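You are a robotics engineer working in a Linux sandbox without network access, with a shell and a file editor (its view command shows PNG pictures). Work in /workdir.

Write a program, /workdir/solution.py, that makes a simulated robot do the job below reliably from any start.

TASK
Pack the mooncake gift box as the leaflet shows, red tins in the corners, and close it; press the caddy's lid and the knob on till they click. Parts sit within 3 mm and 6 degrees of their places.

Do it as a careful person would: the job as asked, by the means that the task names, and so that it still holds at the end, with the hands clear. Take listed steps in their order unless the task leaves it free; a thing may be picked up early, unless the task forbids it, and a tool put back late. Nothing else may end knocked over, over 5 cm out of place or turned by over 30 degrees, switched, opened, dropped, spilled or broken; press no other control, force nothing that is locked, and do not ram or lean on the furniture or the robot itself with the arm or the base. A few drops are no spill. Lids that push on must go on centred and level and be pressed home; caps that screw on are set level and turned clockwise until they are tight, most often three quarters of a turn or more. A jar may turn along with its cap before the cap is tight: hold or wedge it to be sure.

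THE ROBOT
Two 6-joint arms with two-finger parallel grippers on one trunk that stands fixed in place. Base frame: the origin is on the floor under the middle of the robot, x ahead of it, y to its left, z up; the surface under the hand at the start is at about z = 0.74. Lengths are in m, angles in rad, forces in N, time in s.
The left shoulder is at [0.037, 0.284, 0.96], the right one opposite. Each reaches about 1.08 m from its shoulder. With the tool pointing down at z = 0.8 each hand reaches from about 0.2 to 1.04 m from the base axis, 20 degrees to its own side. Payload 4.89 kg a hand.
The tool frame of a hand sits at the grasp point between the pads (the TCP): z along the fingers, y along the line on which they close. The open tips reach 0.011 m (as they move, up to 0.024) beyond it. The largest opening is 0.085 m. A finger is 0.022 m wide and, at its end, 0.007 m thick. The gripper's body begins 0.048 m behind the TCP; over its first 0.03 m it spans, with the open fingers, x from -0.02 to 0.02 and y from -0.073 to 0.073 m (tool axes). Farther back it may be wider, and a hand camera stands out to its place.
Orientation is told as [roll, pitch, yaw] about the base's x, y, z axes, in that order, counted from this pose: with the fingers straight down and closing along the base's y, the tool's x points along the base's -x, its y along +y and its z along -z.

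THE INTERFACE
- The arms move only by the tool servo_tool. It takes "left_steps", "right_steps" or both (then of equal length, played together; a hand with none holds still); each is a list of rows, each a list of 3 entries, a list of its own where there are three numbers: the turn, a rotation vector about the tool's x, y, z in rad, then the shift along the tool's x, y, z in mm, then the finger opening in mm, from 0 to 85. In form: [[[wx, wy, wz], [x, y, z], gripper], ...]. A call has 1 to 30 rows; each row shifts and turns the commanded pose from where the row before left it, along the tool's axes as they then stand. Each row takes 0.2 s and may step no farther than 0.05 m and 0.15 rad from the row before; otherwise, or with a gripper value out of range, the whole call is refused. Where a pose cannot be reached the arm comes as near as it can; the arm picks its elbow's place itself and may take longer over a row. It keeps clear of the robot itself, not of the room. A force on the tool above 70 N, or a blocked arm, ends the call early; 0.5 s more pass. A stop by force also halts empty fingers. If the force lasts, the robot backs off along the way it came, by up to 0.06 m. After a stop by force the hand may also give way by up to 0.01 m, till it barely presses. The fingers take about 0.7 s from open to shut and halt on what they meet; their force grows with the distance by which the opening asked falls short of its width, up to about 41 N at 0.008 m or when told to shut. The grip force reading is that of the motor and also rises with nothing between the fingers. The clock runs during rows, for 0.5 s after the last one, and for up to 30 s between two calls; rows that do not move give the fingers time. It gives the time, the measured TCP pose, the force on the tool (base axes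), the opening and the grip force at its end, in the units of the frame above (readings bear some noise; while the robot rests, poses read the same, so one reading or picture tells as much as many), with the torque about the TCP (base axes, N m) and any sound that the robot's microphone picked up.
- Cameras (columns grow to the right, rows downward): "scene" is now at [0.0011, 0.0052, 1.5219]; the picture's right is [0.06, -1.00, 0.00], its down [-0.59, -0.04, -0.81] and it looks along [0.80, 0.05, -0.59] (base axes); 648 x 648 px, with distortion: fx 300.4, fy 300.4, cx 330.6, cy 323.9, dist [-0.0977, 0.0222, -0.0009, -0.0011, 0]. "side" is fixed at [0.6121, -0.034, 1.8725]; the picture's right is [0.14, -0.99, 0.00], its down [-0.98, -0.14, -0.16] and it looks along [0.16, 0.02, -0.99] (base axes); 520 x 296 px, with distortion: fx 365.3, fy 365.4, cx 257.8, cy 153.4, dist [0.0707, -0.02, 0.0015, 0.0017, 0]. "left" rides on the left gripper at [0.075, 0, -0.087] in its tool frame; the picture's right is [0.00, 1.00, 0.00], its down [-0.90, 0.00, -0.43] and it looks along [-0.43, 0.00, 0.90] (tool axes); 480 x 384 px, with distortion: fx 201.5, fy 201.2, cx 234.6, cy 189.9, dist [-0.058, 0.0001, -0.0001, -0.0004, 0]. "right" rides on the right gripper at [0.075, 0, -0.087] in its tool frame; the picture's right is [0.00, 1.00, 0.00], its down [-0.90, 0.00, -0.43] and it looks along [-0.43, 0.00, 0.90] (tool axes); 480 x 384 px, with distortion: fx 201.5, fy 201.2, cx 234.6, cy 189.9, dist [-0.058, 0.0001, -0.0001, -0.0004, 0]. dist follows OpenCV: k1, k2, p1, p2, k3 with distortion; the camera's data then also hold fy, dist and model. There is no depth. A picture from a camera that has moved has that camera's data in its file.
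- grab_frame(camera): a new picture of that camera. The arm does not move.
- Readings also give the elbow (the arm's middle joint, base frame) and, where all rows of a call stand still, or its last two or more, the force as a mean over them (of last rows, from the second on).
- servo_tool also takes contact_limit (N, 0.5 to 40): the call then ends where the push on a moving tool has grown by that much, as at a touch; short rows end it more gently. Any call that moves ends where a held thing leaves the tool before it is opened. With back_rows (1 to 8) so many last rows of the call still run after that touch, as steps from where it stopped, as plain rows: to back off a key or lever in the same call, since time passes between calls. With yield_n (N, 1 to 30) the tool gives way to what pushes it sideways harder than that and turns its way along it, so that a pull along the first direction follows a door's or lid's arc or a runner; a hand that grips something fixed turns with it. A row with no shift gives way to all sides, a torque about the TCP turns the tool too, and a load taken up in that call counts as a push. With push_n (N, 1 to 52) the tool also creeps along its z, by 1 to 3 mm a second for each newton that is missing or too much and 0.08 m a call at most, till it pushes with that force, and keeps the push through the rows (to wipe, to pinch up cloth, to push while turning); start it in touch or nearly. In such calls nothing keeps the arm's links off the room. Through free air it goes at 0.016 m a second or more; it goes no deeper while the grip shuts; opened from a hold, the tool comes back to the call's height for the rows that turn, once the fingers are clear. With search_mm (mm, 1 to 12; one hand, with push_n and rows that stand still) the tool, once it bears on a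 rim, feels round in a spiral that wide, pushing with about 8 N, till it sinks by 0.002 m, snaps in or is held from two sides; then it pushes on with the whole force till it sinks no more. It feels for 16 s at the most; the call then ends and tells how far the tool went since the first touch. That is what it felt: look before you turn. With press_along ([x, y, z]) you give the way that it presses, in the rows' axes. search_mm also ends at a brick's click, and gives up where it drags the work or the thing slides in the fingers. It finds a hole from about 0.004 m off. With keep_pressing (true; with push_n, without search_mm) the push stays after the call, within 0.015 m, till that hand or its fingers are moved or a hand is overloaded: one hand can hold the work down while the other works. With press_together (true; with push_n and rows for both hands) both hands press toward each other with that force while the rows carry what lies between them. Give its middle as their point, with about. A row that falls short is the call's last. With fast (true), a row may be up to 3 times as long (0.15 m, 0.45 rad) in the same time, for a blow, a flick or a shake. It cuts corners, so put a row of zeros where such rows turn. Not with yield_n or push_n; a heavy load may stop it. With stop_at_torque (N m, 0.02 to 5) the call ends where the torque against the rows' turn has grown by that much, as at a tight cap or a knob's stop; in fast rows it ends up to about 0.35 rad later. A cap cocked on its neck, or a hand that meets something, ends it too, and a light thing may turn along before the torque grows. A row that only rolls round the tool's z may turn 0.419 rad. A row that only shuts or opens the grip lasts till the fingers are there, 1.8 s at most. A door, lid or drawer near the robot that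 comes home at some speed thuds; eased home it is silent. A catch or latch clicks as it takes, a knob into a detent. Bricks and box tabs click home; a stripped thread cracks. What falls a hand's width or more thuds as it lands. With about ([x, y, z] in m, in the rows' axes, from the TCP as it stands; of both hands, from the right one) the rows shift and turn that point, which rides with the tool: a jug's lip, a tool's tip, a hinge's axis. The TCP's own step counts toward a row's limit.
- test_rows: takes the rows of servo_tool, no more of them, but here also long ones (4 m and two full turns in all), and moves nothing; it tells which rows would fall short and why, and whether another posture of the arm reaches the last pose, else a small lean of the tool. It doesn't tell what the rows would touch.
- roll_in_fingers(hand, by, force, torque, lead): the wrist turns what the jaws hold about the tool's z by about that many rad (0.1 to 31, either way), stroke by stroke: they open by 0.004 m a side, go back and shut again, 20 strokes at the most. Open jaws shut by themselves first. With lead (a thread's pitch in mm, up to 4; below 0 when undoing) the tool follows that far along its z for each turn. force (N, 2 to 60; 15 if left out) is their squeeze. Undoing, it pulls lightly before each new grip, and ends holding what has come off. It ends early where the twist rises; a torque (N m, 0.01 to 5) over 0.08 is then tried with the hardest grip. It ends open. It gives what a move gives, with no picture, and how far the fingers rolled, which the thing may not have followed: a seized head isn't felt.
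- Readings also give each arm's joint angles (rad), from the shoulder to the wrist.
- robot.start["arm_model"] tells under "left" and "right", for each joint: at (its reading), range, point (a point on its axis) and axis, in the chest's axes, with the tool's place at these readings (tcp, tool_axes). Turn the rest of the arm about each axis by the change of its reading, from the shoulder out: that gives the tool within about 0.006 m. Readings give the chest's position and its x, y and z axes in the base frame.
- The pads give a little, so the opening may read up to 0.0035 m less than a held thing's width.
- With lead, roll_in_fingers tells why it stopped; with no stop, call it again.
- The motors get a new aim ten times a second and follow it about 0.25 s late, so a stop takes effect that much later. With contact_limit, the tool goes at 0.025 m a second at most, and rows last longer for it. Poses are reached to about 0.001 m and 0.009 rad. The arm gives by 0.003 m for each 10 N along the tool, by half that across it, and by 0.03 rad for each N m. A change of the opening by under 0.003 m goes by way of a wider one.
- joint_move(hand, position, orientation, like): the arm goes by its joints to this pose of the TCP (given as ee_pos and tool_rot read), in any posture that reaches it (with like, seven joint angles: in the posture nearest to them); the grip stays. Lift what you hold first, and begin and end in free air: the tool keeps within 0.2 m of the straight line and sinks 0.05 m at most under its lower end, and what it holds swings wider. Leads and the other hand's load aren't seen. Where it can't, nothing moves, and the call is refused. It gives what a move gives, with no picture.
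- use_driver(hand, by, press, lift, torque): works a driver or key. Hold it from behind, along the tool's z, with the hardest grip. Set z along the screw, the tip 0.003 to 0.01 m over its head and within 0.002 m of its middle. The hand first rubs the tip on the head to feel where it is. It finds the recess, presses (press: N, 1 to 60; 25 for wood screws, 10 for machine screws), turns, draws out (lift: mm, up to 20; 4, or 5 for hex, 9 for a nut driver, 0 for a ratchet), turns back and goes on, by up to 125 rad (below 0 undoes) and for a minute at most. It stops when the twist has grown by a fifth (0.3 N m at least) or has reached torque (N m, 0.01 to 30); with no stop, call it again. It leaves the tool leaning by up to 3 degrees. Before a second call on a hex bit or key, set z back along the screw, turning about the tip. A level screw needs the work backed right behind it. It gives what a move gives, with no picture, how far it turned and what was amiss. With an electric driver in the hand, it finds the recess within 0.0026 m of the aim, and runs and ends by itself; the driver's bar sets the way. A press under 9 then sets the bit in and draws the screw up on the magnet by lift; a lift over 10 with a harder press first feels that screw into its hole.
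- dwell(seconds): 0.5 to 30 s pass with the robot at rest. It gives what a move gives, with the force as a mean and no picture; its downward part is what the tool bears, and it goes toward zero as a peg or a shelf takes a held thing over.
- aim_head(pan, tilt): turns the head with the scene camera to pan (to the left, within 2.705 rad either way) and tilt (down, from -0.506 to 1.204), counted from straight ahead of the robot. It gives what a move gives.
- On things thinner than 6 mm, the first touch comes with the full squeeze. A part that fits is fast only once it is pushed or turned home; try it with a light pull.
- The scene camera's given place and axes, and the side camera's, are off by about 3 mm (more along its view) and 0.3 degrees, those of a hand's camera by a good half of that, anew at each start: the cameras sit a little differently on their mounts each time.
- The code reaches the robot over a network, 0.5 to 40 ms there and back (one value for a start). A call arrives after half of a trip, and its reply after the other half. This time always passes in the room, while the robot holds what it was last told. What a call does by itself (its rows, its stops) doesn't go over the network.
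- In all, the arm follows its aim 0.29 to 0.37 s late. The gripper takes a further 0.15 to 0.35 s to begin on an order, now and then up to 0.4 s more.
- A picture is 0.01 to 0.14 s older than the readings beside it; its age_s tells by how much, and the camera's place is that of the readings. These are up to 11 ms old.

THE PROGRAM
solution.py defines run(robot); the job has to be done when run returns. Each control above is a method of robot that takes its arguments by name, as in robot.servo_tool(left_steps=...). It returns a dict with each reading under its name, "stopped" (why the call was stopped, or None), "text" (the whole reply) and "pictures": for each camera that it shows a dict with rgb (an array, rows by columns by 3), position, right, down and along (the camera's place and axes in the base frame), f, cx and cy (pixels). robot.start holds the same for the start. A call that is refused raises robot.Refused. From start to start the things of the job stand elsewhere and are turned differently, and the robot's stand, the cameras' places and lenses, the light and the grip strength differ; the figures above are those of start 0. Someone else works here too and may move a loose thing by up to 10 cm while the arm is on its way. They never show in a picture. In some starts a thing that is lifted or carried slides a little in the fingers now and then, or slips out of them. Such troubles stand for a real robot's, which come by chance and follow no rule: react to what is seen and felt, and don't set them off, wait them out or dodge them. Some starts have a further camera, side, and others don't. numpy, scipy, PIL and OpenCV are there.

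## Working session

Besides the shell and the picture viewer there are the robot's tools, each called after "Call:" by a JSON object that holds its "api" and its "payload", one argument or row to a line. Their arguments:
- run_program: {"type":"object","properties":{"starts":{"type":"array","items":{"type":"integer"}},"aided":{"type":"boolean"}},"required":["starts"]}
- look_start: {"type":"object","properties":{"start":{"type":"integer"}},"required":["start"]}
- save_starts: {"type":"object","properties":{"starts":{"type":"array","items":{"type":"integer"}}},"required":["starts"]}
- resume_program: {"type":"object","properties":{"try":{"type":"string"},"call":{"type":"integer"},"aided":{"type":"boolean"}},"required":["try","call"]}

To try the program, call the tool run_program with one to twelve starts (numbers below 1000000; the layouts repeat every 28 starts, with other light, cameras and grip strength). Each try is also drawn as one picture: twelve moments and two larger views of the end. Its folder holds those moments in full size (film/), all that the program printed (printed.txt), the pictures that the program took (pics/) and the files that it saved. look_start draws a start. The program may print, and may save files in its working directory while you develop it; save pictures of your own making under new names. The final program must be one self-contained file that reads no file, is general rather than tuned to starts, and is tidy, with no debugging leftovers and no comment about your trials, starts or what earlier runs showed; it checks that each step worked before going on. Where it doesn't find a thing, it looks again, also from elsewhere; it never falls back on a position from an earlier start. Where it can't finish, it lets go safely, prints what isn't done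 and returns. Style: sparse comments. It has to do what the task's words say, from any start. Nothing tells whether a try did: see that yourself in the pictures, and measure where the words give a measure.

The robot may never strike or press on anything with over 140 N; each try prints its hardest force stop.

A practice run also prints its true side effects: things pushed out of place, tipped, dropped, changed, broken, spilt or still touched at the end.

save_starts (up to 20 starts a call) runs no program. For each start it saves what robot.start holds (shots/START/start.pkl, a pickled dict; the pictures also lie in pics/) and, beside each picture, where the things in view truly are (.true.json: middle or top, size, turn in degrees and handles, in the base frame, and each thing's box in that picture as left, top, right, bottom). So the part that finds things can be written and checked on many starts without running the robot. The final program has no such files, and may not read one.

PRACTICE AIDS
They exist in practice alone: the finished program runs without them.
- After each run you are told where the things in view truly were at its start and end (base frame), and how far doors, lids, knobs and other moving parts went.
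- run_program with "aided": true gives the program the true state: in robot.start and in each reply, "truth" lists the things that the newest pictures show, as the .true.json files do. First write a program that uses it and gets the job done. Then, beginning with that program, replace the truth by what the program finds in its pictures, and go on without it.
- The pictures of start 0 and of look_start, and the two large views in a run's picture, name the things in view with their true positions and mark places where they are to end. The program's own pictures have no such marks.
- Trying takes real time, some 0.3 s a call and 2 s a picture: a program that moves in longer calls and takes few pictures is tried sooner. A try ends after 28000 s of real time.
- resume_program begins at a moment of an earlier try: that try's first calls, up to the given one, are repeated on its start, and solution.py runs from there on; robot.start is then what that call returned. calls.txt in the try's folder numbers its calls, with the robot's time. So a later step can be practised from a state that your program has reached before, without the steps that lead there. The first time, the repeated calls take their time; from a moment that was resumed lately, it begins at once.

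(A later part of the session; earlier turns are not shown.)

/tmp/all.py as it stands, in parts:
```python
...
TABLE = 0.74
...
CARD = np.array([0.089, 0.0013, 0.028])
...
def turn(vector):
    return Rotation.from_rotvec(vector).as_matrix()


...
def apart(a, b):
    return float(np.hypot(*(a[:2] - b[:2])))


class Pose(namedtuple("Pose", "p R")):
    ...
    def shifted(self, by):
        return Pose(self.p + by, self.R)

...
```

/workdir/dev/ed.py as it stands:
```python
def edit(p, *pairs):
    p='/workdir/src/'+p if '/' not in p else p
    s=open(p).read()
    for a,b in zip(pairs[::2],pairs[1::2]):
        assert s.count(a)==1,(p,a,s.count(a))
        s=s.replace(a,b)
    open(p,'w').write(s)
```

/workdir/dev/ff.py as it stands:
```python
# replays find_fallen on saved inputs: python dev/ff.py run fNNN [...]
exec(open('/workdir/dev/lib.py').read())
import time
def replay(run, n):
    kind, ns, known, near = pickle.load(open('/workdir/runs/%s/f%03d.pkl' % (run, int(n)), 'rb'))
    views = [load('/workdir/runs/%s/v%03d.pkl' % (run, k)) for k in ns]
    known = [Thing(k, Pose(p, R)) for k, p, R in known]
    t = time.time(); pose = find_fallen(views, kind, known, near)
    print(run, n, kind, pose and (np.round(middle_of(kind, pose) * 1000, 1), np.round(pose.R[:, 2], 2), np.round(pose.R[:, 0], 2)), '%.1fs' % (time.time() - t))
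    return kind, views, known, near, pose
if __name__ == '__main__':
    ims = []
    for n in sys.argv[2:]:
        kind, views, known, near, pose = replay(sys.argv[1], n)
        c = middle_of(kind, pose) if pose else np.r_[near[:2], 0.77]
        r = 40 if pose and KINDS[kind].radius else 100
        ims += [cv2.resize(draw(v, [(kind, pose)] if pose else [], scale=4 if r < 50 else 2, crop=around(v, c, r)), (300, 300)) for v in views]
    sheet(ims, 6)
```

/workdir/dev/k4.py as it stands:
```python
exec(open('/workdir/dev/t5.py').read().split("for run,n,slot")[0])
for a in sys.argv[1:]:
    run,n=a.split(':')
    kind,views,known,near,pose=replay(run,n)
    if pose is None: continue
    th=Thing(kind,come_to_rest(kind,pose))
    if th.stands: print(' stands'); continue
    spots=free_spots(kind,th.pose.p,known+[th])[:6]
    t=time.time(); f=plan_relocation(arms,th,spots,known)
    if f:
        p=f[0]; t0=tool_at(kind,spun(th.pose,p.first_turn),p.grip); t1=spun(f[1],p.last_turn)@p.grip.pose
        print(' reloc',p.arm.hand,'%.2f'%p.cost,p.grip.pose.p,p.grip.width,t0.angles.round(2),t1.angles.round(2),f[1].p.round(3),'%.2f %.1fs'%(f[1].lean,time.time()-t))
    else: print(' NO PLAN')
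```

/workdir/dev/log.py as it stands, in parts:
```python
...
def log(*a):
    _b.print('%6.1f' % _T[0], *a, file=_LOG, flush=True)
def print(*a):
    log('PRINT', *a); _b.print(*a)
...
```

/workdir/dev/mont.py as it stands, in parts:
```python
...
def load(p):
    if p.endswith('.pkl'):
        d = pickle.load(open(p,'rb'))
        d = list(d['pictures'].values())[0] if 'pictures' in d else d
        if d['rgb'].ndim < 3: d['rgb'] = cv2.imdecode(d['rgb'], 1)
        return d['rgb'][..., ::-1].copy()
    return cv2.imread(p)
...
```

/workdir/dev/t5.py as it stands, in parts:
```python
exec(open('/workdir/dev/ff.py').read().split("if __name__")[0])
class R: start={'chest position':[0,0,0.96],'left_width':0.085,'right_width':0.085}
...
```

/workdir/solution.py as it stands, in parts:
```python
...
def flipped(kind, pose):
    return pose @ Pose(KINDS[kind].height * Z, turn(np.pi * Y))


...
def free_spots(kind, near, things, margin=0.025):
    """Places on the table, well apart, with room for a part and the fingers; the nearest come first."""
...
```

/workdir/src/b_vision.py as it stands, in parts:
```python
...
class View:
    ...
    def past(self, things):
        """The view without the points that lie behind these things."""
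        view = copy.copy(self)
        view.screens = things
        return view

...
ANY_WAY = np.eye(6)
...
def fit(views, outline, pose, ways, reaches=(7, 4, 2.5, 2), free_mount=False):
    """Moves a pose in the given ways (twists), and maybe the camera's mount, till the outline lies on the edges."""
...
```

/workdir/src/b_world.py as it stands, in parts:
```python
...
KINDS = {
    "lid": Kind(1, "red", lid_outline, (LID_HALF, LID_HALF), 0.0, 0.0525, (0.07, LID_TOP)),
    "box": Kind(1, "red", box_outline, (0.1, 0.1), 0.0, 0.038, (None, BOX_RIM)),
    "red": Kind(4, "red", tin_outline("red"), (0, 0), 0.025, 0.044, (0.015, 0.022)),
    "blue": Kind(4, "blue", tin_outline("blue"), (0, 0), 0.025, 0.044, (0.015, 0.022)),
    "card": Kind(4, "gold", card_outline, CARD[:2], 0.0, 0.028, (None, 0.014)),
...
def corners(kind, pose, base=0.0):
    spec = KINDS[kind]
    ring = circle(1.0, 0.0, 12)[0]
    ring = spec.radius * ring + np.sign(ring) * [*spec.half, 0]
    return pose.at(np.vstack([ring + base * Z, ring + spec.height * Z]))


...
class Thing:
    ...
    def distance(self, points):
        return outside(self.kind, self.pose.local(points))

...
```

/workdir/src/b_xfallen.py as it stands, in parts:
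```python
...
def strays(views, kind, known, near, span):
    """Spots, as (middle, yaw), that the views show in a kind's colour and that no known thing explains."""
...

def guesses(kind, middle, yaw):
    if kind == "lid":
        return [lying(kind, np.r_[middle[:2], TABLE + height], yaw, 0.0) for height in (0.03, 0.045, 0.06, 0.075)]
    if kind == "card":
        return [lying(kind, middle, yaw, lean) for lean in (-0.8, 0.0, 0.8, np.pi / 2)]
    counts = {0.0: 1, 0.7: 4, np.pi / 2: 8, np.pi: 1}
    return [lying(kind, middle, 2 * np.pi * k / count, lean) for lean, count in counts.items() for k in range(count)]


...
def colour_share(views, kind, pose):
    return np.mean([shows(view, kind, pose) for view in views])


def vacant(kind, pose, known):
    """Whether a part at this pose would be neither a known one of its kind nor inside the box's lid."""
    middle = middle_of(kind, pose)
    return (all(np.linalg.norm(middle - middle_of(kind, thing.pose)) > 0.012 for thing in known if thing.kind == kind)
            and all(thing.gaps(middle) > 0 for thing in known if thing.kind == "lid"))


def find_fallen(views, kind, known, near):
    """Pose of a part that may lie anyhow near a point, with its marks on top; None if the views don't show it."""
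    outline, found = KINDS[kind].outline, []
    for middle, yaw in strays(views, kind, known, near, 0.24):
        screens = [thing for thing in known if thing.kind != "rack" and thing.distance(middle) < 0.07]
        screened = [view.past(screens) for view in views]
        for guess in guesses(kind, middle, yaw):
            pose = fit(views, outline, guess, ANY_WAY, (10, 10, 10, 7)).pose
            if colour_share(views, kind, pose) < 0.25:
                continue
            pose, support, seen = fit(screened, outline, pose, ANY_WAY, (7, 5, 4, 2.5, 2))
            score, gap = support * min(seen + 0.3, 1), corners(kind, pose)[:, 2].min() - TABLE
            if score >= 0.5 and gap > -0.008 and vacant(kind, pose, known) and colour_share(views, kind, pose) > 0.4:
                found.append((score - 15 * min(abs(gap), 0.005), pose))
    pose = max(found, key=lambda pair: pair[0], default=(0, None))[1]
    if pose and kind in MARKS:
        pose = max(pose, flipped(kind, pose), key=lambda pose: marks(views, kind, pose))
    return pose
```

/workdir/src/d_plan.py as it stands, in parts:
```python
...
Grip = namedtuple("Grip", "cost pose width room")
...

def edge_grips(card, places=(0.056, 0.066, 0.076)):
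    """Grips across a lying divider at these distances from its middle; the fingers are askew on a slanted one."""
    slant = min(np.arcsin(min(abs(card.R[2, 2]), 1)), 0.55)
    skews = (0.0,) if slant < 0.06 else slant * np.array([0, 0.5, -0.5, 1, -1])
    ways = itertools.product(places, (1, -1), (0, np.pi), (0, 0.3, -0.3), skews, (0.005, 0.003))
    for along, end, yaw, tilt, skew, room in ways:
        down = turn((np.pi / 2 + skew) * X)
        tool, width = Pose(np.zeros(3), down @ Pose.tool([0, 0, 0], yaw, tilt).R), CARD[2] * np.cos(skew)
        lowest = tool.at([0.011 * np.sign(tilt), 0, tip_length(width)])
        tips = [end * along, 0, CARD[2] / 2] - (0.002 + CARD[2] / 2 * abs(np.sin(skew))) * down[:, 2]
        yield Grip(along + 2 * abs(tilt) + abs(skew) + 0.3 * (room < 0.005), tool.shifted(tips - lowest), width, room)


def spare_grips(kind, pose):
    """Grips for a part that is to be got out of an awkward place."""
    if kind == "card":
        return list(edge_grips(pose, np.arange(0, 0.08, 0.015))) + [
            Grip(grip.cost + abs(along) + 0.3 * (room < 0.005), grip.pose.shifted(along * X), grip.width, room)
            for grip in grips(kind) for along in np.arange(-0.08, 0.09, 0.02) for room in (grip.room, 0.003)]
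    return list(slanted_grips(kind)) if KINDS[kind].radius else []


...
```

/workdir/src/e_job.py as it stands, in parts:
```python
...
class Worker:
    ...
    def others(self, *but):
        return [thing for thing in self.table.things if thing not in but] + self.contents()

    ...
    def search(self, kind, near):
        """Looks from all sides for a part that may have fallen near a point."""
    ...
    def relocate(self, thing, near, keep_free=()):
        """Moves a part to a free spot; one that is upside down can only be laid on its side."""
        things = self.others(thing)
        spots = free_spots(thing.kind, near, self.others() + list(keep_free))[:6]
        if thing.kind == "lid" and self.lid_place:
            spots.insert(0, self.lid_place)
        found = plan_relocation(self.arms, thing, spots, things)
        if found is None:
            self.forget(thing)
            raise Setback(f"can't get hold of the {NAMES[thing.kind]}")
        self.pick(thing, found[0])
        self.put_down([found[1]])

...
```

```bash
cd /workdir; cat > /tmp/e.py <<'E'
exec(open('/workdir/dev/ed.py').read())
edit('b_xfallen.py', '''def guesses(kind, middle, yaw):''', '''def leaning_on(card):
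    """Guesses for a divider that leans on one in the rack."""
    return [card @ Pose(np.array([along, side * 0.008, 0.004]), turn(side * 0.2 * X))
            for side in (1, -1) for along in (-0.07, -0.035, 0.0, 0.035, 0.07)]


def guesses(kind, middle, yaw):''',
'''    outline, found = KINDS[kind].outline, []
    for middle, yaw in strays(views, kind, known, near, 0.24):
        screens = [thing for thing in known if thing.kind != "rack" and thing.distance(middle) < 0.07]
        screened = [view.past(screens) for view in views]
        for guess in guesses(kind, middle, yaw):
            pose = fit(views, outline, guess, ANY_WAY, (10, 10, 10, 7)).pose
            if colour_share(views, kind, pose) < 0.25:
                continue
            pose, support, seen = fit(screened, outline, pose, ANY_WAY, (7, 5, 4, 2.5, 2))
            score, gap = support * min(seen + 0.3, 1), corners(kind, pose)[:, 2].min() - TABLE
            if score >= 0.5 and gap > -0.008 and vacant(kind, pose, known) and colour_share(views, kind, pose) > 0.4:
                found.append((score - 15 * min(abs(gap), 0.005), pose))
    pose = max''', '''    outline, found = KINDS[kind].outline, []
    groups = [(middle, guesses(kind, middle, yaw), 0.4) for middle, yaw in strays(views, kind, known, near, 0.24)]
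    groups += [(thing.pose.p, leaning_on(thing.pose), 0.97) for thing in known
               if kind == thing.kind == "card" and thing.stands and apart(thing.pose.p, near) < 0.2]
    for middle, poses, coloured in groups:
        screens = [thing for thing in known if thing.kind != "rack" and thing.distance(middle) < 0.07]
        screened = [view.past(screens) for view in views]
        for guess in poses:
            pose = fit(views, outline, guess, ANY_WAY, (10, 10, 10, 7)).pose
            if colour_share(views, kind, pose) < 0.25:
                continue
            pose, support, seen = fit(screened, outline, pose, ANY_WAY, (7, 5, 4, 2.5, 2))
            score, gap = support * min(seen + 0.3, 1), corners(kind, pose)[:, 2].min() - TABLE
            if score >= 0.5 and gap > -0.008 and vacant(kind, pose, known):
                found += [(score - 15 * min(abs(gap), 0.005), pose)] * bool(colour_share(views, kind, pose) > coloured)
    pose = max''')
edit('d_plan.py', 'def edge_grips(card, places=(0.056, 0.066, 0.076)):', 'def edge_grips(card, places=(0.056, 0.066, 0.076), depth=0.002):',
'(0.002 + CARD[2] / 2 * abs(np.sin(skew)))', '(depth + CARD[2] / 2 * abs(np.sin(skew)))',
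'''        return list(edge_grips(pose, np.arange(0, 0.08, 0.015))) + [
            Grip(grip.cost + abs(along) + 0.3 * (room < 0.005), grip.pose.shifted(along * X), grip.width, room)
            for grip in grips(kind) for along in np.arange(-0.08, 0.09, 0.02) for room in (grip.room, 0.003)]
''', '''        on_rim = [grip._replace(cost=grip.cost + 1) for grip in edge_grips(pose, (0.08, 0.088), -0.001)]
        return list(edge_grips(pose, np.arange(0, 0.08, 0.015))) + on_rim + [
            Grip(grip.cost + abs(along) + 0.3 * (room < 0.005), grip.pose.shifted(along * X), grip.width, room)
            for grip in grips(kind) for along in np.arange(-0.08, 0.09, 0.02) for room in (grip.room, 0.003)]
''')
E
cp -r src /tmp/src_bak_037; python /tmp/e.py; python dev/k4.py 036_start198:55 036_start198:62 036_start198:68 036_start200:39
cat > dev/u2.py <<'E'
# replays all saved card searches and compares with the logged result
exec(open('/workdir/dev/ff.py').read().split("if __name__")[0])
import re
for f in sorted(glob.glob('/workdir/runs/0[23]*/log.txt')):
    run=f.split('/')[-2]
    if run<'025': continue
    for l in open(f):
        m=re.search(r'FALLEN v(\d+) card near \[.*?\] (.*)',l)
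        if m and os.path.exists('/workdir/runs/%s/f%s.pkl'%(run,m.group(1))):
            kind, ns, known, near = pickle.load(open('/workdir/runs/%s/f%s.pkl' % (run, m.group(1)), 'rb'))
            if not any(k=='card' and abs(p[2]-0.745)<0.001 and apart(p,near)<0.2 for k,p,R in known): continue
            replay(run,m.group(1)); print('      was',m.group(2)); sys.stdout.flush()
E
timeout 560 python dev/u2.py | cut -c1-150
```

```text
036_start198 55 card (array([840.3, 105.1, 764.4]), array([0.53, 0.85, 0.04]), array([ 0.83, -0.53,  0.18])) 2.4s
 reloc left 1.19 [ 0.088  -0.0246  0.014 ] 0.028 [-0.56  0.18 -0.  ] [-1.57  0.    0.  ] [0.706 0.38  0.741] 1.57 0.3s
036_start198 62 card (array([840.3, 104.2, 763.9]), array([ 0.54,  0.84, -0.01]), array([-0.83,  0.53, -0.18])) 2.5s
 reloc left 1.19 [ 0.088  -0.0246  0.014 ] 0.028 [-0.56  0.18 -0.  ] [-1.57  0.    0.  ] [0.706 0.38  0.741] 1.57 0.4s
036_start198 68 card (array([840.1, 104.2, 764. ]), array([ 0.54,  0.84, -0.01]), array([ 0.83, -0.53,  0.18])) 2.5s
 reloc left 1.19 [ 0.088  -0.0246  0.014 ] 0.028 [-0.56  0.18 -0.  ] [-1.57  0.    0.  ] [0.706 0.38  0.741] 1.57 0.3s
036_start200 39 card (array([ 756.6, -228.1,  766.4]), array([-0.18, -0.14, -0.97]), array([ 0.06, -0.99,  0.13])) 4.2s
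 NO PLAN
025_start29 029 card (array([ 685. , -128.7,  751.5]), array([ 0.88, -0.21,  0.43]), array([-0.25, -0.97,  0.02])) 11.0s
      was ('at', [685.0, -128.7, 751.5], 'axis', [0.88, -0.21, 0.43])
025_start29 036 card (array([ 687.4, -129.5,  751.7]), array([ 0.88, -0.24,  0.42]), array([ 0.28,  0.96, -0.05])) 9.6s
      was ('at', [687.4, -129.5, 751.7], 'axis', [0.88, -0.24, 0.42])
025_start29 042 card (array([ 687.4, -129.2,  751.8]), array([ 0.88, -0.24,  0.42]), array([ 0.28,  0.96, -0.05])) 9.6s
      was ('at', [687.4, -129.2, 751.8], 'axis', [0.88, -0.24, 0.42])
025_start29 048 card (array([ 687.4, -129.2,  751.9]), array([ 0.88, -0.24,  0.42]), array([-0.28, -0.96,  0.05])) 9.8s
      was ('at', [687.4, -129.2, 751.9], 'axis', [0.88, -0.24, 0.42])
025_start29 054 card (array([ 687.5, -129.3,  751.9]), array([ 0.88, -0.23,  0.42]), array([-0.28, -0.96,  0.05])) 9.9s
      was ('at', [687.5, -129.3, 751.9], 'axis', [0.88, -0.23, 0.42])
025_start29 060 card (array([ 687.4, -129.3,  751.5]), array([ 0.88, -0.24,  0.42]), array([ 0.28,  0.96, -0.05])) 9.7s
      was ('at', [687.4, -129.3, 751.5], 'axis', [0.88, -0.24, 0.42])
025_start33 029 card (array([ 710.4, -107.8,  751.4]), array([ 0.89, -0.01,  0.45]), array([ 0.01,  1.  , -0.  ])) 9.0s
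      was ('at', [710.4, -107.8, 751.4], 'axis', [0.89, -0.01, 0.45])
025_start33 035 card (array([ 710.3, -108. ,  751.7]), array([ 0.87, -0.01,  0.49]), array([-0.01, -1.  ,  0.  ])) 8.8s
      was ('at', [710.3, -108.0, 751.7], 'axis', [0.87, -0.01, 0.49])
025_start33 041 card (array([ 710.5, -107.9,  751.9]), array([ 0.87, -0.01,  0.48]), array([ 0.01,  1.  , -0.  ])) 8.9s
      was ('at', [710.5, -107.9, 751.9], 'axis', [0.87, -0.01, 0.48])
025_start33 047 card (array([ 710.6, -107.9,  751.9]), array([ 0.87, -0.01,  0.5 ]), array([-0.01, -1.  ,  0.  ])) 9.7s
      was ('at', [710.6, -107.9, 751.9], 'axis', [0.87, -0.01, 0.5])
025_start33 053 card (array([ 710.3, -107.9,  751.8]), array([ 0.87, -0.01,  0.49]), array([-0.01, -1.  ,  0.01])) 9.9s
      was ('at', [710.3, -107.9, 751.8], 'axis', [0.87, -0.01, 0.49])
025_start33 059 card (array([ 710.6, -107.7,  751.5]), array([ 0.88, -0.01,  0.47]), array([-0.01, -1.  ,  0.  ])) 9.8s
      was ('at', [710.6, -107.7, 751.5], 'axis', [0.88, -0.01, 0.47])
025_start36 029 card (array([ 706.5, -236.1,  755.1]), array([-1.  , -0.1 , -0.03]), array([ 0.09, -0.98,  0.15])) 11.2s
      was ('at', [706.5, -236.1, 755.1], 'axis', [-1.0, -0.1, -0.03])
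025_start36 035 card (array([ 706.8, -236.2,  754.8]), array([-1.  , -0.09,  0.05]), array([ 0.09, -0.98,  0.15])) 10.4s
      was ('at', [706.8, -236.2, 754.8], 'axis', [-1.0, -0.09, 0.05])
025_start36 059 card (array([ 816.9, -140.3,  743.4]), array([-1.  ,  0.07,  0.03]), array([0.07, 1.  , 0.02])) 5.8s
      was ('at', [816.9, -140.3, 743.4], 'axis', [-1.0, 0.07, 0.03])
025_start36 067 card (array([ 804. , -103.4,  743.2]), array([-0.99, -0.14,  0.03]), array([ 0.14, -0.99, -0.02])) 6.4s
      was ('at', [804.0, -103.4, 743.2], 'axis', [-0.99, -0.14, 0.03])
026_start29 029 card (array([ 719. , -144.4,  751.7]), array([ 0.85, -0.21,  0.48]), array([ 0.24,  0.97, -0.  ])) 10.2s
      was ('at', [719.0, -144.4, 751.7], 'axis', [0.85, -0.21, 0.48])
026_start29 035 card (array([ 719.7, -143.8,  751.4]), array([ 0.86, -0.21,  0.46]), array([ 0.24,  0.97, -0.  ])) 10.1s
      was ('at', [719.7, -143.8, 751.4], 'axis', [0.86, -0.21, 0.46])
026_start29 041 card (array([ 721.2, -142.3,  751.3]), array([ 0.87, -0.22,  0.45]), array([-0.24, -0.97,  0.  ])) 10.7s
      was ('at', [721.2, -142.3, 751.3], 'axis', [0.87, -0.22, 0.45])
026_start29 047 card (array([ 721.2, -142.1,  751.5]), array([ 0.86, -0.22,  0.46]), array([-0.24, -0.97,  0.  ])) 10.8s
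      was ('at', [721.2, -142.1, 751.5], 'axis', [0.86, -0.22, 0.46])
026_start29 053 card (array([ 721.1, -142.3,  751.2]), array([ 0.87, -0.22,  0.45]), array([0.24, 0.97, 0.  ])) 12.6s
      was ('at', [721.1, -142.3, 751.2], 'axis', [0.87, -0.22, 0.45])
026_start29 059 card (array([ 721.1, -142.1,  751.7]), array([ 0.86, -0.22,  0.46]), array([0.24, 0.97, 0.  ])) 11.8s
      was ('at', [721.1, -142.0, 751.7], 'axis', [0.86, -0.22, 0.46])
026_start33 029 card (array([ 710.3, -110. ,  751.5]), array([ 0.87, -0.02,  0.49]), array([-0.03, -1.  , -0.  ])) 10.9s
      was ('at', [710.3, -110.0, 751.5], 'axis', [0.87, -0.02, 0.49])
026_start33 035 card (array([ 710.9, -108.5,  751.8]), array([ 0.87, -0.02,  0.5 ]), array([-0.02, -1.  ,  0.  ])) 11.9s
      was ('at', [710.9, -108.5, 751.8], 'axis', [0.87, -0.02, 0.5])
026_start33 041 card (array([ 713. , -107. ,  753.2]), array([ 1.  , -0.03,  0.05]), array([ 0.04,  0.99, -0.13])) 12.0s
      was ('at', [713.0, -107.0, 753.2], 'axis', [1.0, -0.03, 0.06])
026_start33 049 card (array([ 678.1, -299.7,  740.4]), array([ 1.  ,  0.01, -0.08]), array([-0.01,  1.  ,  0.  ])) 9.3s
      was ('at', [678.1, -299.7, 740.4], 'axis', [1.0, 0.01, -0.08])
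026_start33 056 card (array([ 677.1, -327.8,  744.9]), array([ 0.99, -0.01, -0.16]), array([-0.01, -1.  , -0.01])) 8.0s
      was ('at', [677.1, -327.8, 744.9], 'axis', [0.99, -0.01, -0.16])
026_start33 063 card (array([ 674.4, -327.5,  744.7]), array([ 0.98, -0.03, -0.18]), array([-0.03, -1.  , -0.01])) 6.9s
      was ('at', [674.4, -327.5, 744.7], 'axis', [0.98, -0.03, -0.18])
027_start29 029 card (array([ 668.8, -168.2,  751.7]), array([ 0.85, -0.23, -0.46]), array([ 0.26,  0.97, -0.  ])) 9.6s
      was ('at', [668.8, -168.2, 751.7], 'axis', [0.85, -0.23, -0.46])
027_start29 035 card (array([ 663. , -288.9,  750.1]), array([ 0.9 ,  0.  , -0.44]), array([0.02, 1.  , 0.05])) 9.9s
      was ('at', [663.0, -288.9, 750.1], 'axis', [0.9, 0.0, -0.44])
027_start29 041 card (array([ 662.7, -289. ,  750.7]), array([ 0.9 ,  0.  , -0.44]), array([0.02, 1.  , 0.05])) 10.5s
      was ('at', [662.7, -289.0, 750.7], 'axis', [0.9, 0.0, -0.44])
027_start29 047 card (array([ 662.8, -288.8,  750.3]), array([ 0.9 ,  0.  , -0.44]), array([-0.02, -1.  , -0.04])) 12.0s
      was ('at', [662.8, -288.8, 750.3], 'axis', [0.9, 0.0, -0.44])
027_start29 053 card (array([ 662.8, -288.8,  750.2]), array([ 0.9 ,  0.  , -0.44]), array([-0.02, -1.  , -0.05])) 10.4s
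      was ('at', [662.8, -288.8, 750.2], 'axis', [0.9, 0.0, -0.44])
027_start29 059 card (array([ 662.8, -288.9,  750.5]), array([ 0.9 ,  0.  , -0.44]), array([0.02, 1.  , 0.05])) 10.6s
      was ('at', [662.8, -288.9, 750.5], 'axis', [0.9, 0.0, -0.44])
027_start30 029 card (array([ 684.5, -173.4,  768.5]), array([-0.,  0.,  1.]), array([-0.12,  0.99, -0.  ])) 10.4s
      was ('at', [684.5, -173.4, 768.5], 'axis', [-0.0, 0.0, 1.0])
027_start30 043 card (array([ 654.5, -184.4,  759.2]), array([-0., -0.,  1.]), array([-0.07,  1.  ,  0.  ])) 6.9s
      was ('at', [654.5, -184.4, 759.2], 'axis', [-0.0, -0.0, 1.0])
027_start30 056 card (array([ 722.9, -172.1,  768. ]), array([-0., -0., -1.]), array([ 0.07, -1.  ,  0.  ])) 5.3s
      was ('at', [722.9, -172.1, 768.0], 'axis', [-0.0, -0.0, -1.0])
027_start33 029 card (array([ 668.9, -134.2,  751.7]), array([-0.88,  0.02,  0.47]), array([0.02, 1.  , 0.  ])) 9.6s
      was ('at', [668.9, -134.2, 751.7], 'axis', [-0.88, 0.02, 0.47])
027_start33 035 card (array([ 727.2, -174. ,  759.4]), array([ 0.01, -0.  , -1.  ]), array([ 0.16, -0.99,  0.01])) 10.7s
      was ('at', [727.2, -174.0, 759.4], 'axis', [0.01, -0.0, -1.0])
027_start33 041 card (array([ 682.8, -265.3,  749.9]), array([-0.89, -0.15,  0.44]), array([-0.14,  0.99,  0.04])) 11.3s
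      was ('at', [682.8, -265.3, 749.9], 'axis', [-0.89, -0.15, 0.44])
027_start33 047 card (array([ 682.8, -265.2,  749.6]), array([-0.9 , -0.15,  0.41]), array([-0.15,  0.99,  0.04])) 10.3s
      was ('at', [763.4, -168.5, 758.5], 'axis', [0.02, -0.0, -1.0])
027_start33 053 card (array([ 682.6, -265.3,  749.7]), array([-0.89, -0.15,  0.43]), array([ 0.15, -0.99, -0.04])) 9.8s
      was ('at', [682.6, -265.3, 749.7], 'axis', [-0.89, -0.15, 0.43])
027_start33 060 card (array([ 681.1, -265.3,  749.8]), array([-0.9 , -0.17,  0.41]), array([ 0.16, -0.99, -0.04])) 10.1s
      was ('at', [681.1, -265.3, 749.8], 'axis', [-0.9, -0.17, 0.41])
027_start33 067 card (array([ 678.6, -265.9,  750. ]), array([-0.9 , -0.17,  0.41]), array([ 0.16, -0.99, -0.05])) 12.0s
      was ('at', [678.6, -265.9, 750.0], 'axis', [-0.9, -0.17, 0.41])
027_start33 074 card (array([ 673.3, -266. ,  749.8]), array([-0.91, -0.14,  0.4 ]), array([-0.13,  0.99,  0.05])) 11.0s
      was ('at', [673.3, -266.0, 749.8], 'axis', [-0.91, -0.14, 0.4])
027_start37 029 card (array([ 641. , -222.9,  746.2]), array([-0.92,  0.07, -0.4 ]), array([-0.07, -1.  ,  0.  ])) 11.1s
      was ('at', [641.0, -222.9, 746.2], 'axis', [-0.92, 0.07, -0.4])
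027_start37 035 card (array([ 632.9, -257. ,  744.2]), array([-0.97,  0.05, -0.25]), array([-0.05, -1.  , -0.01])) 9.7s
      was ('at', [632.9, -257.0, 744.2], 'axis', [-0.97, 0.05, -0.25])
027_start37 041 card (array([ 632.1, -257.6,  744.1]), array([-0.97,  0.05, -0.23]), array([0.05, 1.  , 0.01])) 9.6s
      was ('at', [632.1, -257.6, 744.1], 'axis', [-0.97, 0.05, -0.23])
027_start37 047 card (array([ 632.1, -257.6,  744.5]), array([-0.97,  0.05, -0.25]), array([0.05, 1.  , 0.01])) 9.3s
      was ('at', [632.1, -257.6, 744.5], 'axis', [-0.97, 0.05, -0.25])
027_start37 053 card (array([ 632.1, -257.6,  744.5]), array([-0.97,  0.05, -0.25]), array([0.05, 1.  , 0.01])) 11.2s
      was ('at', [632.1, -257.6, 744.5], 'axis', [-0.97, 0.05, -0.25])
027_start37 059 card (array([ 632.2, -257.4,  744.4]), array([-0.97,  0.05, -0.25]), array([0.05, 1.  , 0.01])) 11.8s
      was ('at', [632.2, -257.4, 744.4], 'axis', [-0.97, 0.05, -0.25])
027_start37 065 card (array([ 632.2, -257.6,  744.4]), array([-0.97,  0.05, -0.24]), array([0.05, 1.  , 0.01])) 10.0s
      was ('at', [632.2, -257.6, 744.4], 'axis', [-0.97, 0.05, -0.24])
028_start29 029 card (array([ 703.6, -180.7,  751.4]), array([ 0.87, -0.21, -0.45]), array([0.23, 0.97, 0.  ])) 9.5s
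      was ('at', [703.6, -180.7, 751.4], 'axis', [0.87, -0.21, -0.45])
028_start29 036 card (array([ 703.4, -180.6,  751.8]), array([ 0.87, -0.21, -0.45]), array([ 0.23,  0.97, -0.  ])) 9.5s
      was ('at', [703.4, -180.6, 751.8], 'axis', [0.87, -0.21, -0.45])
```

```bash
cd /workdir; cat > /tmp/e.py <<'E'
exec(open('/workdir/dev/ed.py').read())
edit('e_job.py', '''        things = self.others(thing)
        spots = free_spots(thing.kind, near, self.others() + list(keep_free))[:6]
''', '''        if thing.kind == "card" and thing.pose.lean > np.pi / 2:
            thing.pose = flipped("card", thing.pose)
        things = self.others(thing)
        spots = free_spots(thing.kind, near, self.others() + list(keep_free))[:6]
''')
E
python /tmp/e.py; cat dev/mkd.sh; grep -n "PLAN\|ONLY\|rng" runs/036_start198/solution.py | tail -20; cat dev/drop*.py 2>/dev/null | head -60
```

```text
cd /workdir; (cat src/*.py dev/log.py dev/drop.py; echo "SEED = ${3:-0}"; echo "DROPS = lambda rng: $1"; echo "ONLY = ${2:-['']}") > solution.py; python -m py_compile solution.py; date
1827:_rng = None
1841:                g = _state['rng']
1858:    rng = np.random.default_rng(int(abs(robot.start['left_ee_pos'][0]) * 1e4) + SEED)
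1859:    _state['plan'] = DROPS(rng); _state['rng'] = rng
1861:    log('PLAN', _state['plan'])
1863:    p.done |= {n for n in [x.name for x in PLACES] + ["caddy's lid", "knob", "last check", "box lid"] if not any(n.startswith(k) for k in ONLY)}
1869:DROPS = lambda rng: {'divider %d' % k: [rng.uniform(0.2,0.99)] for k in rng.choice([1,2,3,4],2,replace=False)}
1870:ONLY = ['divider']


# ======== development harness: opens the fingers on the way, to practise the recovery
_rng = None
_go = Arm.go
_state = {'step': None, 'todo': None}
def _go_drop(arm, *goals, stride=0.04, rest=2):
    w = _P[0]; todo = _state['todo']
    if todo is not None and w.holds(arm) and apart(arm.pose.p, goals[-1].p) > 0.012:
        if todo > 1:
            _state['todo'] = todo - 1.0
        else:
            _state['todo'] = None
            rows = arm.rows(goals, stride) + arm.still(3)
            k = max(0, int(todo * (len(rows) - 3)) - 2)
            rows = rows[:k + 3]
            if todo <= 0.05:
                g = _state['rng']
                _go(arm, arm.pose.moved(np.r_[g.uniform(-0.008, 0.008, 2), 0, g.uniform(-0.06, 0.06, 3)]))
                rows, k = [list(r) for r in arm.still(2)], 0
            for r in range(k, len(rows)): rows[r] = [rows[r][0], rows[r][1], min(85.0, 1000 * arm.width + 9)]
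            arm.play(rows); arm.play([[[0.0] * 3, [0.0] * 3, rows[-1][2]]] * 3)
            log('  DROP', w.load.kind, _mm(w.load.pose.p))
            arm.play(arm.still(5))
            return 'dropped'
    return _go(arm, *goals, stride=stride, rest=rest)
Arm.go = _go_drop
def _arm_drop(s, *a):
    name = next((getattr(x, 'name', x) for x in a if isinstance(x, (str, Place))), 'lid')
    todo = _state['plan'].get(name)
    _state['todo'] = todo.pop(0) if todo else None
for _n in 'insert_divider pack press_on close_box'.split():
    _wrap(Packer, _n, None, _arm_drop)
def run(robot):
    rng = np.random.default_rng(int(abs(robot.start['left_ee_pos'][0]) * 1e4) + SEED)
    _state['plan'] = DROPS(rng); _state['rng'] = rng
    _state['plan'] = {k: np.round(np.atleast_1d(v), 2).tolist() for k, v in _state['plan'].items()}
    log('PLAN', _state['plan'])
    p = Packer(robot)
    p.done |= {n for n in [x.name for x in PLACES] + ["caddy's lid", "knob", "last check", "box lid"] if not any(n.startswith(k) for k in ONLY)}
    _skipped = set(p.done); _c = Worker.contents
    Worker.contents = lambda s: [Thing(pl.kind, s.one("box").pose @ pl.seat) for pl in PLACES if pl.name in s.done - _skipped and s.table.all("box")]
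    if 'last check' in _skipped: Packer.check_all = lambda s: None
    p.work()
```

```bash
cd /workdir; sh dev/mkd.sh "{'divider %d' % k: [rng.uniform(0.2,0.99)] for k in rng.choice([1,2,3,4],2,replace=False)}" "['divider']" 0
```

```text
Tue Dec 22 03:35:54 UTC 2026
```

Call:
{"api": "run_program", "payload": {
  "starts": [198,200,224,225,226,228,229,230,231,233]
}}

```text
start 198: the program ran to its end; ended at 568 s after 223 calls; force stops 0; side effects: none; picture: runs/037_start198/film.png
truly, at the start (base frame, m): 
truly, at the end (base frame, m): mooncake box base middle [0.883, 0.09, 0.758], turned -21.0 degrees; slotted card divider middle [0.714, -0.194, 0.753], turned -91.0 degrees; slotted card divider middle [0.873, 0.063, 0.761], turned -21.0 degrees; slotted card divider middle [0.729, -0.23, 0.759], turned -92.0 degrees; slotted card divider middle [0.764, -0.227, 0.759], turned -93.0 degrees; lotus mooncake tin middle [0.704, 0.033, 0.762], turned 53.0 degrees; lotus mooncake tin middle [0.785, -0.443, 0.762], turned 71.0 degrees; lotus mooncake tin middle [0.958, -0.344, 0.762], turned 42.0 degrees; lotus mooncake tin middle [0.778, -0.334, 0.762], turned -169.0 degrees; bean mooncake tin middle [1.05, -0.232, 0.762], turned 163.0 degrees; bean mooncake tin middle [0.982, -0.47, 0.762], turned -92.0 degrees; bean mooncake tin middle [0.864, -0.266, 0.762], turned -9.0 degrees; bean mooncake tin middle [0.908, -0.109, 0.762], turned -96.0 degrees; tea caddy middle [0.681, 0.242, 0.76], turned -22.0 degrees; mooncake box lid middle [0.871, 0.403, 0.771], turned -14.0 degrees; tea caddy lid middle [0.666, 0.335, 0.746], turned -58.0 degrees
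Setback: the divider slipped out of the fingers.
Setback: the fingers missed the divider.
Setback: the divider had to be brought within reach first.
Setback: the divider had to be brought within reach first.
Setback: the fingers missed the divider.
Setback: the divider had to be brought within reach first.
Setback: the divider had to be brought within reach first.
Not done: divider 2, divider 3, divider 4.

start 200: the program ran to its end; ended at 813 s after 399 calls; force stops 0; side effects: none; picture: runs/037_start200/film.png
truly, at the start (base frame, m): 
truly, at the end (base frame, m): mooncake box base middle [0.879, -0.053, 0.758], turned -6.0 degrees; slotted card divider middle [0.882, -0.024, 0.761], turned 174.0 degrees; slotted card divider middle [0.876, -0.082, 0.761], turned -6.0 degrees; slotted card divider middle [0.908, -0.055, 0.761], turned -95.0 degrees; slotted card divider middle [0.834, -0.12, 0.79], turned -92.0 degrees; lotus mooncake tin middle [0.894, -0.225, 0.762], turned -92.0 degrees; lotus mooncake tin middle [0.84, -0.3, 0.762], turned 171.0 degrees; lotus mooncake tin middle [0.973, -0.34, 0.762], turned 16.0 degrees; lotus mooncake tin middle [1.026, -0.524, 0.762], turned 83.0 degrees; bean mooncake tin middle [0.765, -0.438, 0.762], turned -175.0 degrees; bean mooncake tin middle [0.775, -0.571, 0.762], turned 57.0 degrees; bean mooncake tin middle [1.094, -0.379, 0.762], turned -131.0 degrees; bean mooncake tin middle [0.929, -0.487, 0.762], turned 91.0 degrees; tea caddy middle [0.66, 0.114, 0.76], turned -175.0 degrees; mooncake box lid middle [0.924, 0.202, 0.771], turned -100.0 degrees; tea caddy lid middle [0.723, -0.116, 0.746], turned 126.0 degrees
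Setback: the divider slipped out of the fingers.
Setback: the divider slipped out of the fingers.
Setback: the divider has moved.
Setback: the divider has moved.
Setback: the divider has moved.
Setback: the divider has moved.
Setback: the divider has moved.
Setback: the divider has moved.
Not done: divider 4.

start 224: the program ran to its end; ended at 512 s after 256 calls; force stops 0; side effects: none; picture: runs/037_start224/film.png
truly, at the start (base frame, m): 
truly, at the end (base frame, m): 
Setback: the divider slipped out of the fingers.
Setback: the divider slipped out of the fingers.
The box is packed and closed.

start 225: the program ran to its end; ended at 464 s after 236 calls; force stops 0; side effects: none; picture: runs/037_start225/film.png
truly, at the start (base frame, m): 
truly, at the end (base frame, m): mooncake box base middle [0.831, 0.054, 0.758], turned -90.0 degrees; slotted card divider middle [0.831, 0.025, 0.761], turned 180.0 degrees; slotted card divider middle [0.831, 0.083, 0.761], turned 0.0 degrees; slotted card divider middle [0.86, 0.054, 0.761], turned -90.0 degrees; slotted card divider middle [0.802, 0.055, 0.761], turned -90.0 degrees; lotus mooncake tin middle [0.98, 0.014, 0.762], turned -98.0 degrees; lotus mooncake tin middle [0.801, -0.316, 0.762], turned -73.0 degrees; lotus mooncake tin middle [0.925, -0.281, 0.762], turned 179.0 degrees; lotus mooncake tin middle [0.959, -0.115, 0.762], turned -48.0 degrees; bean mooncake tin middle [1.029, -0.242, 0.762], turned 138.0 degrees; bean mooncake tin middle [0.979, -0.381, 0.762], turned 81.0 degrees; bean mooncake tin middle [0.895, -0.201, 0.762], turned -122.0 degrees; bean mooncake tin middle [0.804, -0.443, 0.762], turned -92.0 degrees;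 tea caddy middle [0.653, 0.069, 0.76], turned 80.0 degrees; mooncake box lid middle [0.876, 0.335, 0.771], turned -41.0 degrees; tea caddy lid middle [0.648, 0.351, 0.746], turned 82.0 degrees
Setback: the divider slipped out of the fingers.
Setback: the divider slipped out of the fingers.
The box is packed and closed.

start 226: the program ran to its end; ended at 540 s after 258 calls; force stops 0; side effects: none; picture: runs/037_start226/film.png
truly, at the start (base frame, m): 
truly, at the end (base frame, m): mooncake box base middle [0.88, 0.087, 0.758], turned -21.0 degrees; slotted card divider middle [0.89, 0.114, 0.761], turned -21.0 degrees; slotted card divider middle [0.87, 0.06, 0.761], turned -21.0 degrees; slotted card divider middle [0.907, 0.077, 0.761], turned 69.0 degrees; slotted card divider middle [0.853, 0.097, 0.761], turned 69.0 degrees; lotus mooncake tin middle [0.704, 0.033, 0.762], turned 53.0 degrees; lotus mooncake tin middle [0.785, -0.443, 0.762], turned 71.0 degrees; lotus mooncake tin middle [0.958, -0.344, 0.762], turned 42.0 degrees; lotus mooncake tin middle [0.778, -0.334, 0.762], turned -169.0 degrees; bean mooncake tin middle [1.05, -0.232, 0.762], turned 163.0 degrees; bean mooncake tin middle [0.982, -0.47, 0.762], turned -92.0 degrees; bean mooncake tin middle [0.864, -0.266, 0.762], turned -9.0 degrees; bean mooncake tin middle [0.908, -0.109, 0.762], turned -96.0 degrees; tea caddy middle [0.681, 0.242, 0.76], turned -22.0 degrees; mooncake box lid middle [0.871, 0.403, 0.771], turned -14.0 degrees; tea caddy lid middle [0.666, 0.335, 0.746], turned -58.0 degrees
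Setback: the divider slipped out of the fingers.
Setback: the divider slipped out of the fingers.
The box is packed and closed.

start 228: the program ran to its end; ended at 622 s after 307 calls; force stops 0; side effects: none; picture: runs/037_start228/film.png
truly, at the start (base frame, m): 
truly, at the end (base frame, m): mooncake box base middle [0.898, -0.063, 0.758], turned -17.0 degrees; slotted card divider middle [0.906, -0.035, 0.761], turned 164.0 degrees; slotted card divider middle [0.89, -0.09, 0.761], turned 163.0 degrees; slotted card divider middle [0.926, -0.07, 0.761], turned -106.0 degrees; slotted card divider middle [0.871, -0.054, 0.761], turned -106.0 degrees; lotus mooncake tin middle [0.894, -0.225, 0.762], turned -92.0 degrees; lotus mooncake tin middle [0.84, -0.301, 0.762], turned 171.0 degrees; lotus mooncake tin middle [0.973, -0.34, 0.762], turned 16.0 degrees; lotus mooncake tin middle [1.026, -0.525, 0.762], turned 83.0 degrees; bean mooncake tin middle [0.765, -0.438, 0.762], turned -175.0 degrees; bean mooncake tin middle [0.775, -0.571, 0.762], turned 57.0 degrees; bean mooncake tin middle [1.094, -0.379, 0.762], turned -131.0 degrees; bean mooncake tin middle [0.929, -0.487, 0.762], turned 91.0 degrees; tea caddy middle [0.661, 0.114, 0.76], turned -175.0 degrees; mooncake box lid middle [0.924, 0.202, 0.771], turned -100.0 degrees; tea caddy lid middle [0.723, -0.117, 0.746], turned 126.0 degrees
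Setback: the divider slipped out of the fingers.
Setback: the divider slipped out of the fingers.
Setback: the divider had to be brought within reach first.
The box is packed and closed.

start 229: the program ran to its end; ended at 654 s after 309 calls; force stops 0; side effects: none; picture: runs/037_start229/film.png
truly, at the start (base frame, m): 
truly, at the end (base frame, m): 
Setback: the divider slipped out of the fingers.
Setback: the fingers missed the divider.
Setback: the fingers missed the divider.
Setback: the divider had to be brought within reach first.
Setback: the divider slipped out of the fingers.
The box is packed and closed.

start 230: the program ran to its end; ended at 588 s after 280 calls; force stops 0; side effects: none; picture: runs/037_start230/film.png
truly, at the start (base frame, m): 
truly, at the end (base frame, m): mooncake box base middle [0.85, 0.108, 0.758], turned -87.0 degrees; slotted card divider middle [0.848, 0.137, 0.761], turned 3.0 degrees; slotted card divider middle [0.852, 0.079, 0.761], turned 3.0 degrees; slotted card divider middle [0.879, 0.11, 0.761], turned -87.0 degrees; slotted card divider middle [0.821, 0.107, 0.761], turned -87.0 degrees; lotus mooncake tin middle [0.747, -0.298, 0.762], turned 97.0 degrees; lotus mooncake tin middle [0.882, -0.405, 0.762], turned -78.0 degrees; lotus mooncake tin middle [0.881, -0.065, 0.762], turned 41.0 degrees; lotus mooncake tin middle [0.964, -0.069, 0.762], turned -107.0 degrees; bean mooncake tin middle [0.958, -0.313, 0.762], turned -5.0 degrees; bean mooncake tin middle [0.877, -0.185, 0.762], turned -90.0 degrees; bean mooncake tin middle [0.689, 0.108, 0.762], turned 97.0 degrees; bean mooncake tin middle [1.019, -0.149, 0.762], turned -172.0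 degrees; tea caddy middle [0.687, 0.005, 0.76], turned -35.0 degrees; mooncake box lid middle [0.855, 0.454, 0.771], turned 154.0 degrees; tea caddy lid middle [0.678, 0.252, 0.746], turned 62.0 degrees
Setback: the divider slipped out of the fingers.
Setback: the divider slipped out of the fingers.
Setback: the divider slipped out of the fingers.
Setback: the fingers missed the divider.
The box is packed and closed.

start 231: the program ran to its end; ended at 515 s after 250 calls; force stops 0; side effects: none; picture: runs/037_start231/film.png
truly, at the start (base frame, m): 
truly, at the end (base frame, m): mooncake box base middle [0.83, -0.049, 0.758], turned -90.0 degrees; slotted card divider middle [0.83, -0.02, 0.761], turned -180.0 degrees; slotted card divider middle [0.83, -0.078, 0.761], turned -180.0 degrees; slotted card divider middle [0.859, -0.048, 0.761], turned -90.0 degrees; slotted card divider middle [0.801, -0.049, 0.761], turned -90.0 degrees; lotus mooncake tin middle [0.842, -0.216, 0.762], turned 112.0 degrees; lotus mooncake tin middle [1.01, -0.511, 0.762], turned 47.0 degrees; lotus mooncake tin middle [1.077, -0.353, 0.762], turned -105.0 degrees; lotus mooncake tin middle [0.94, -0.306, 0.762], turned -26.0 degrees; bean mooncake tin middle [0.858, -0.314, 0.762], turned 81.0 degrees; bean mooncake tin middle [0.698, -0.45, 0.762], turned -135.0 degrees; bean mooncake tin middle [0.98, -0.067, 0.762], turned -10.0 degrees; bean mooncake tin middle [0.839, -0.39, 0.762], turned 105.0 degrees; tea caddy middle [0.655, -0.076, 0.76], turned 24.0 degrees; mooncake box lid middle [0.923, 0.235, 0.771], turned -85.0 degrees; tea caddy lid middle [0.715, 0.41, 0.746], turned -45.0 degrees
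Setback: the divider slipped out of the fingers.
Setback: the divider slipped out of the fingers.
The box is packed and closed.

start 233: the program ran to its end; ended at 592 s after 287 calls; force stops 0; side effects: none; picture: runs/037_start233/film.png
truly, at the start (base frame, m): 
truly, at the end (base frame, m): 
Setback: the divider slipped out of the fingers.
Setback: the divider slipped out of the fingers.
The box is packed and closed.
```

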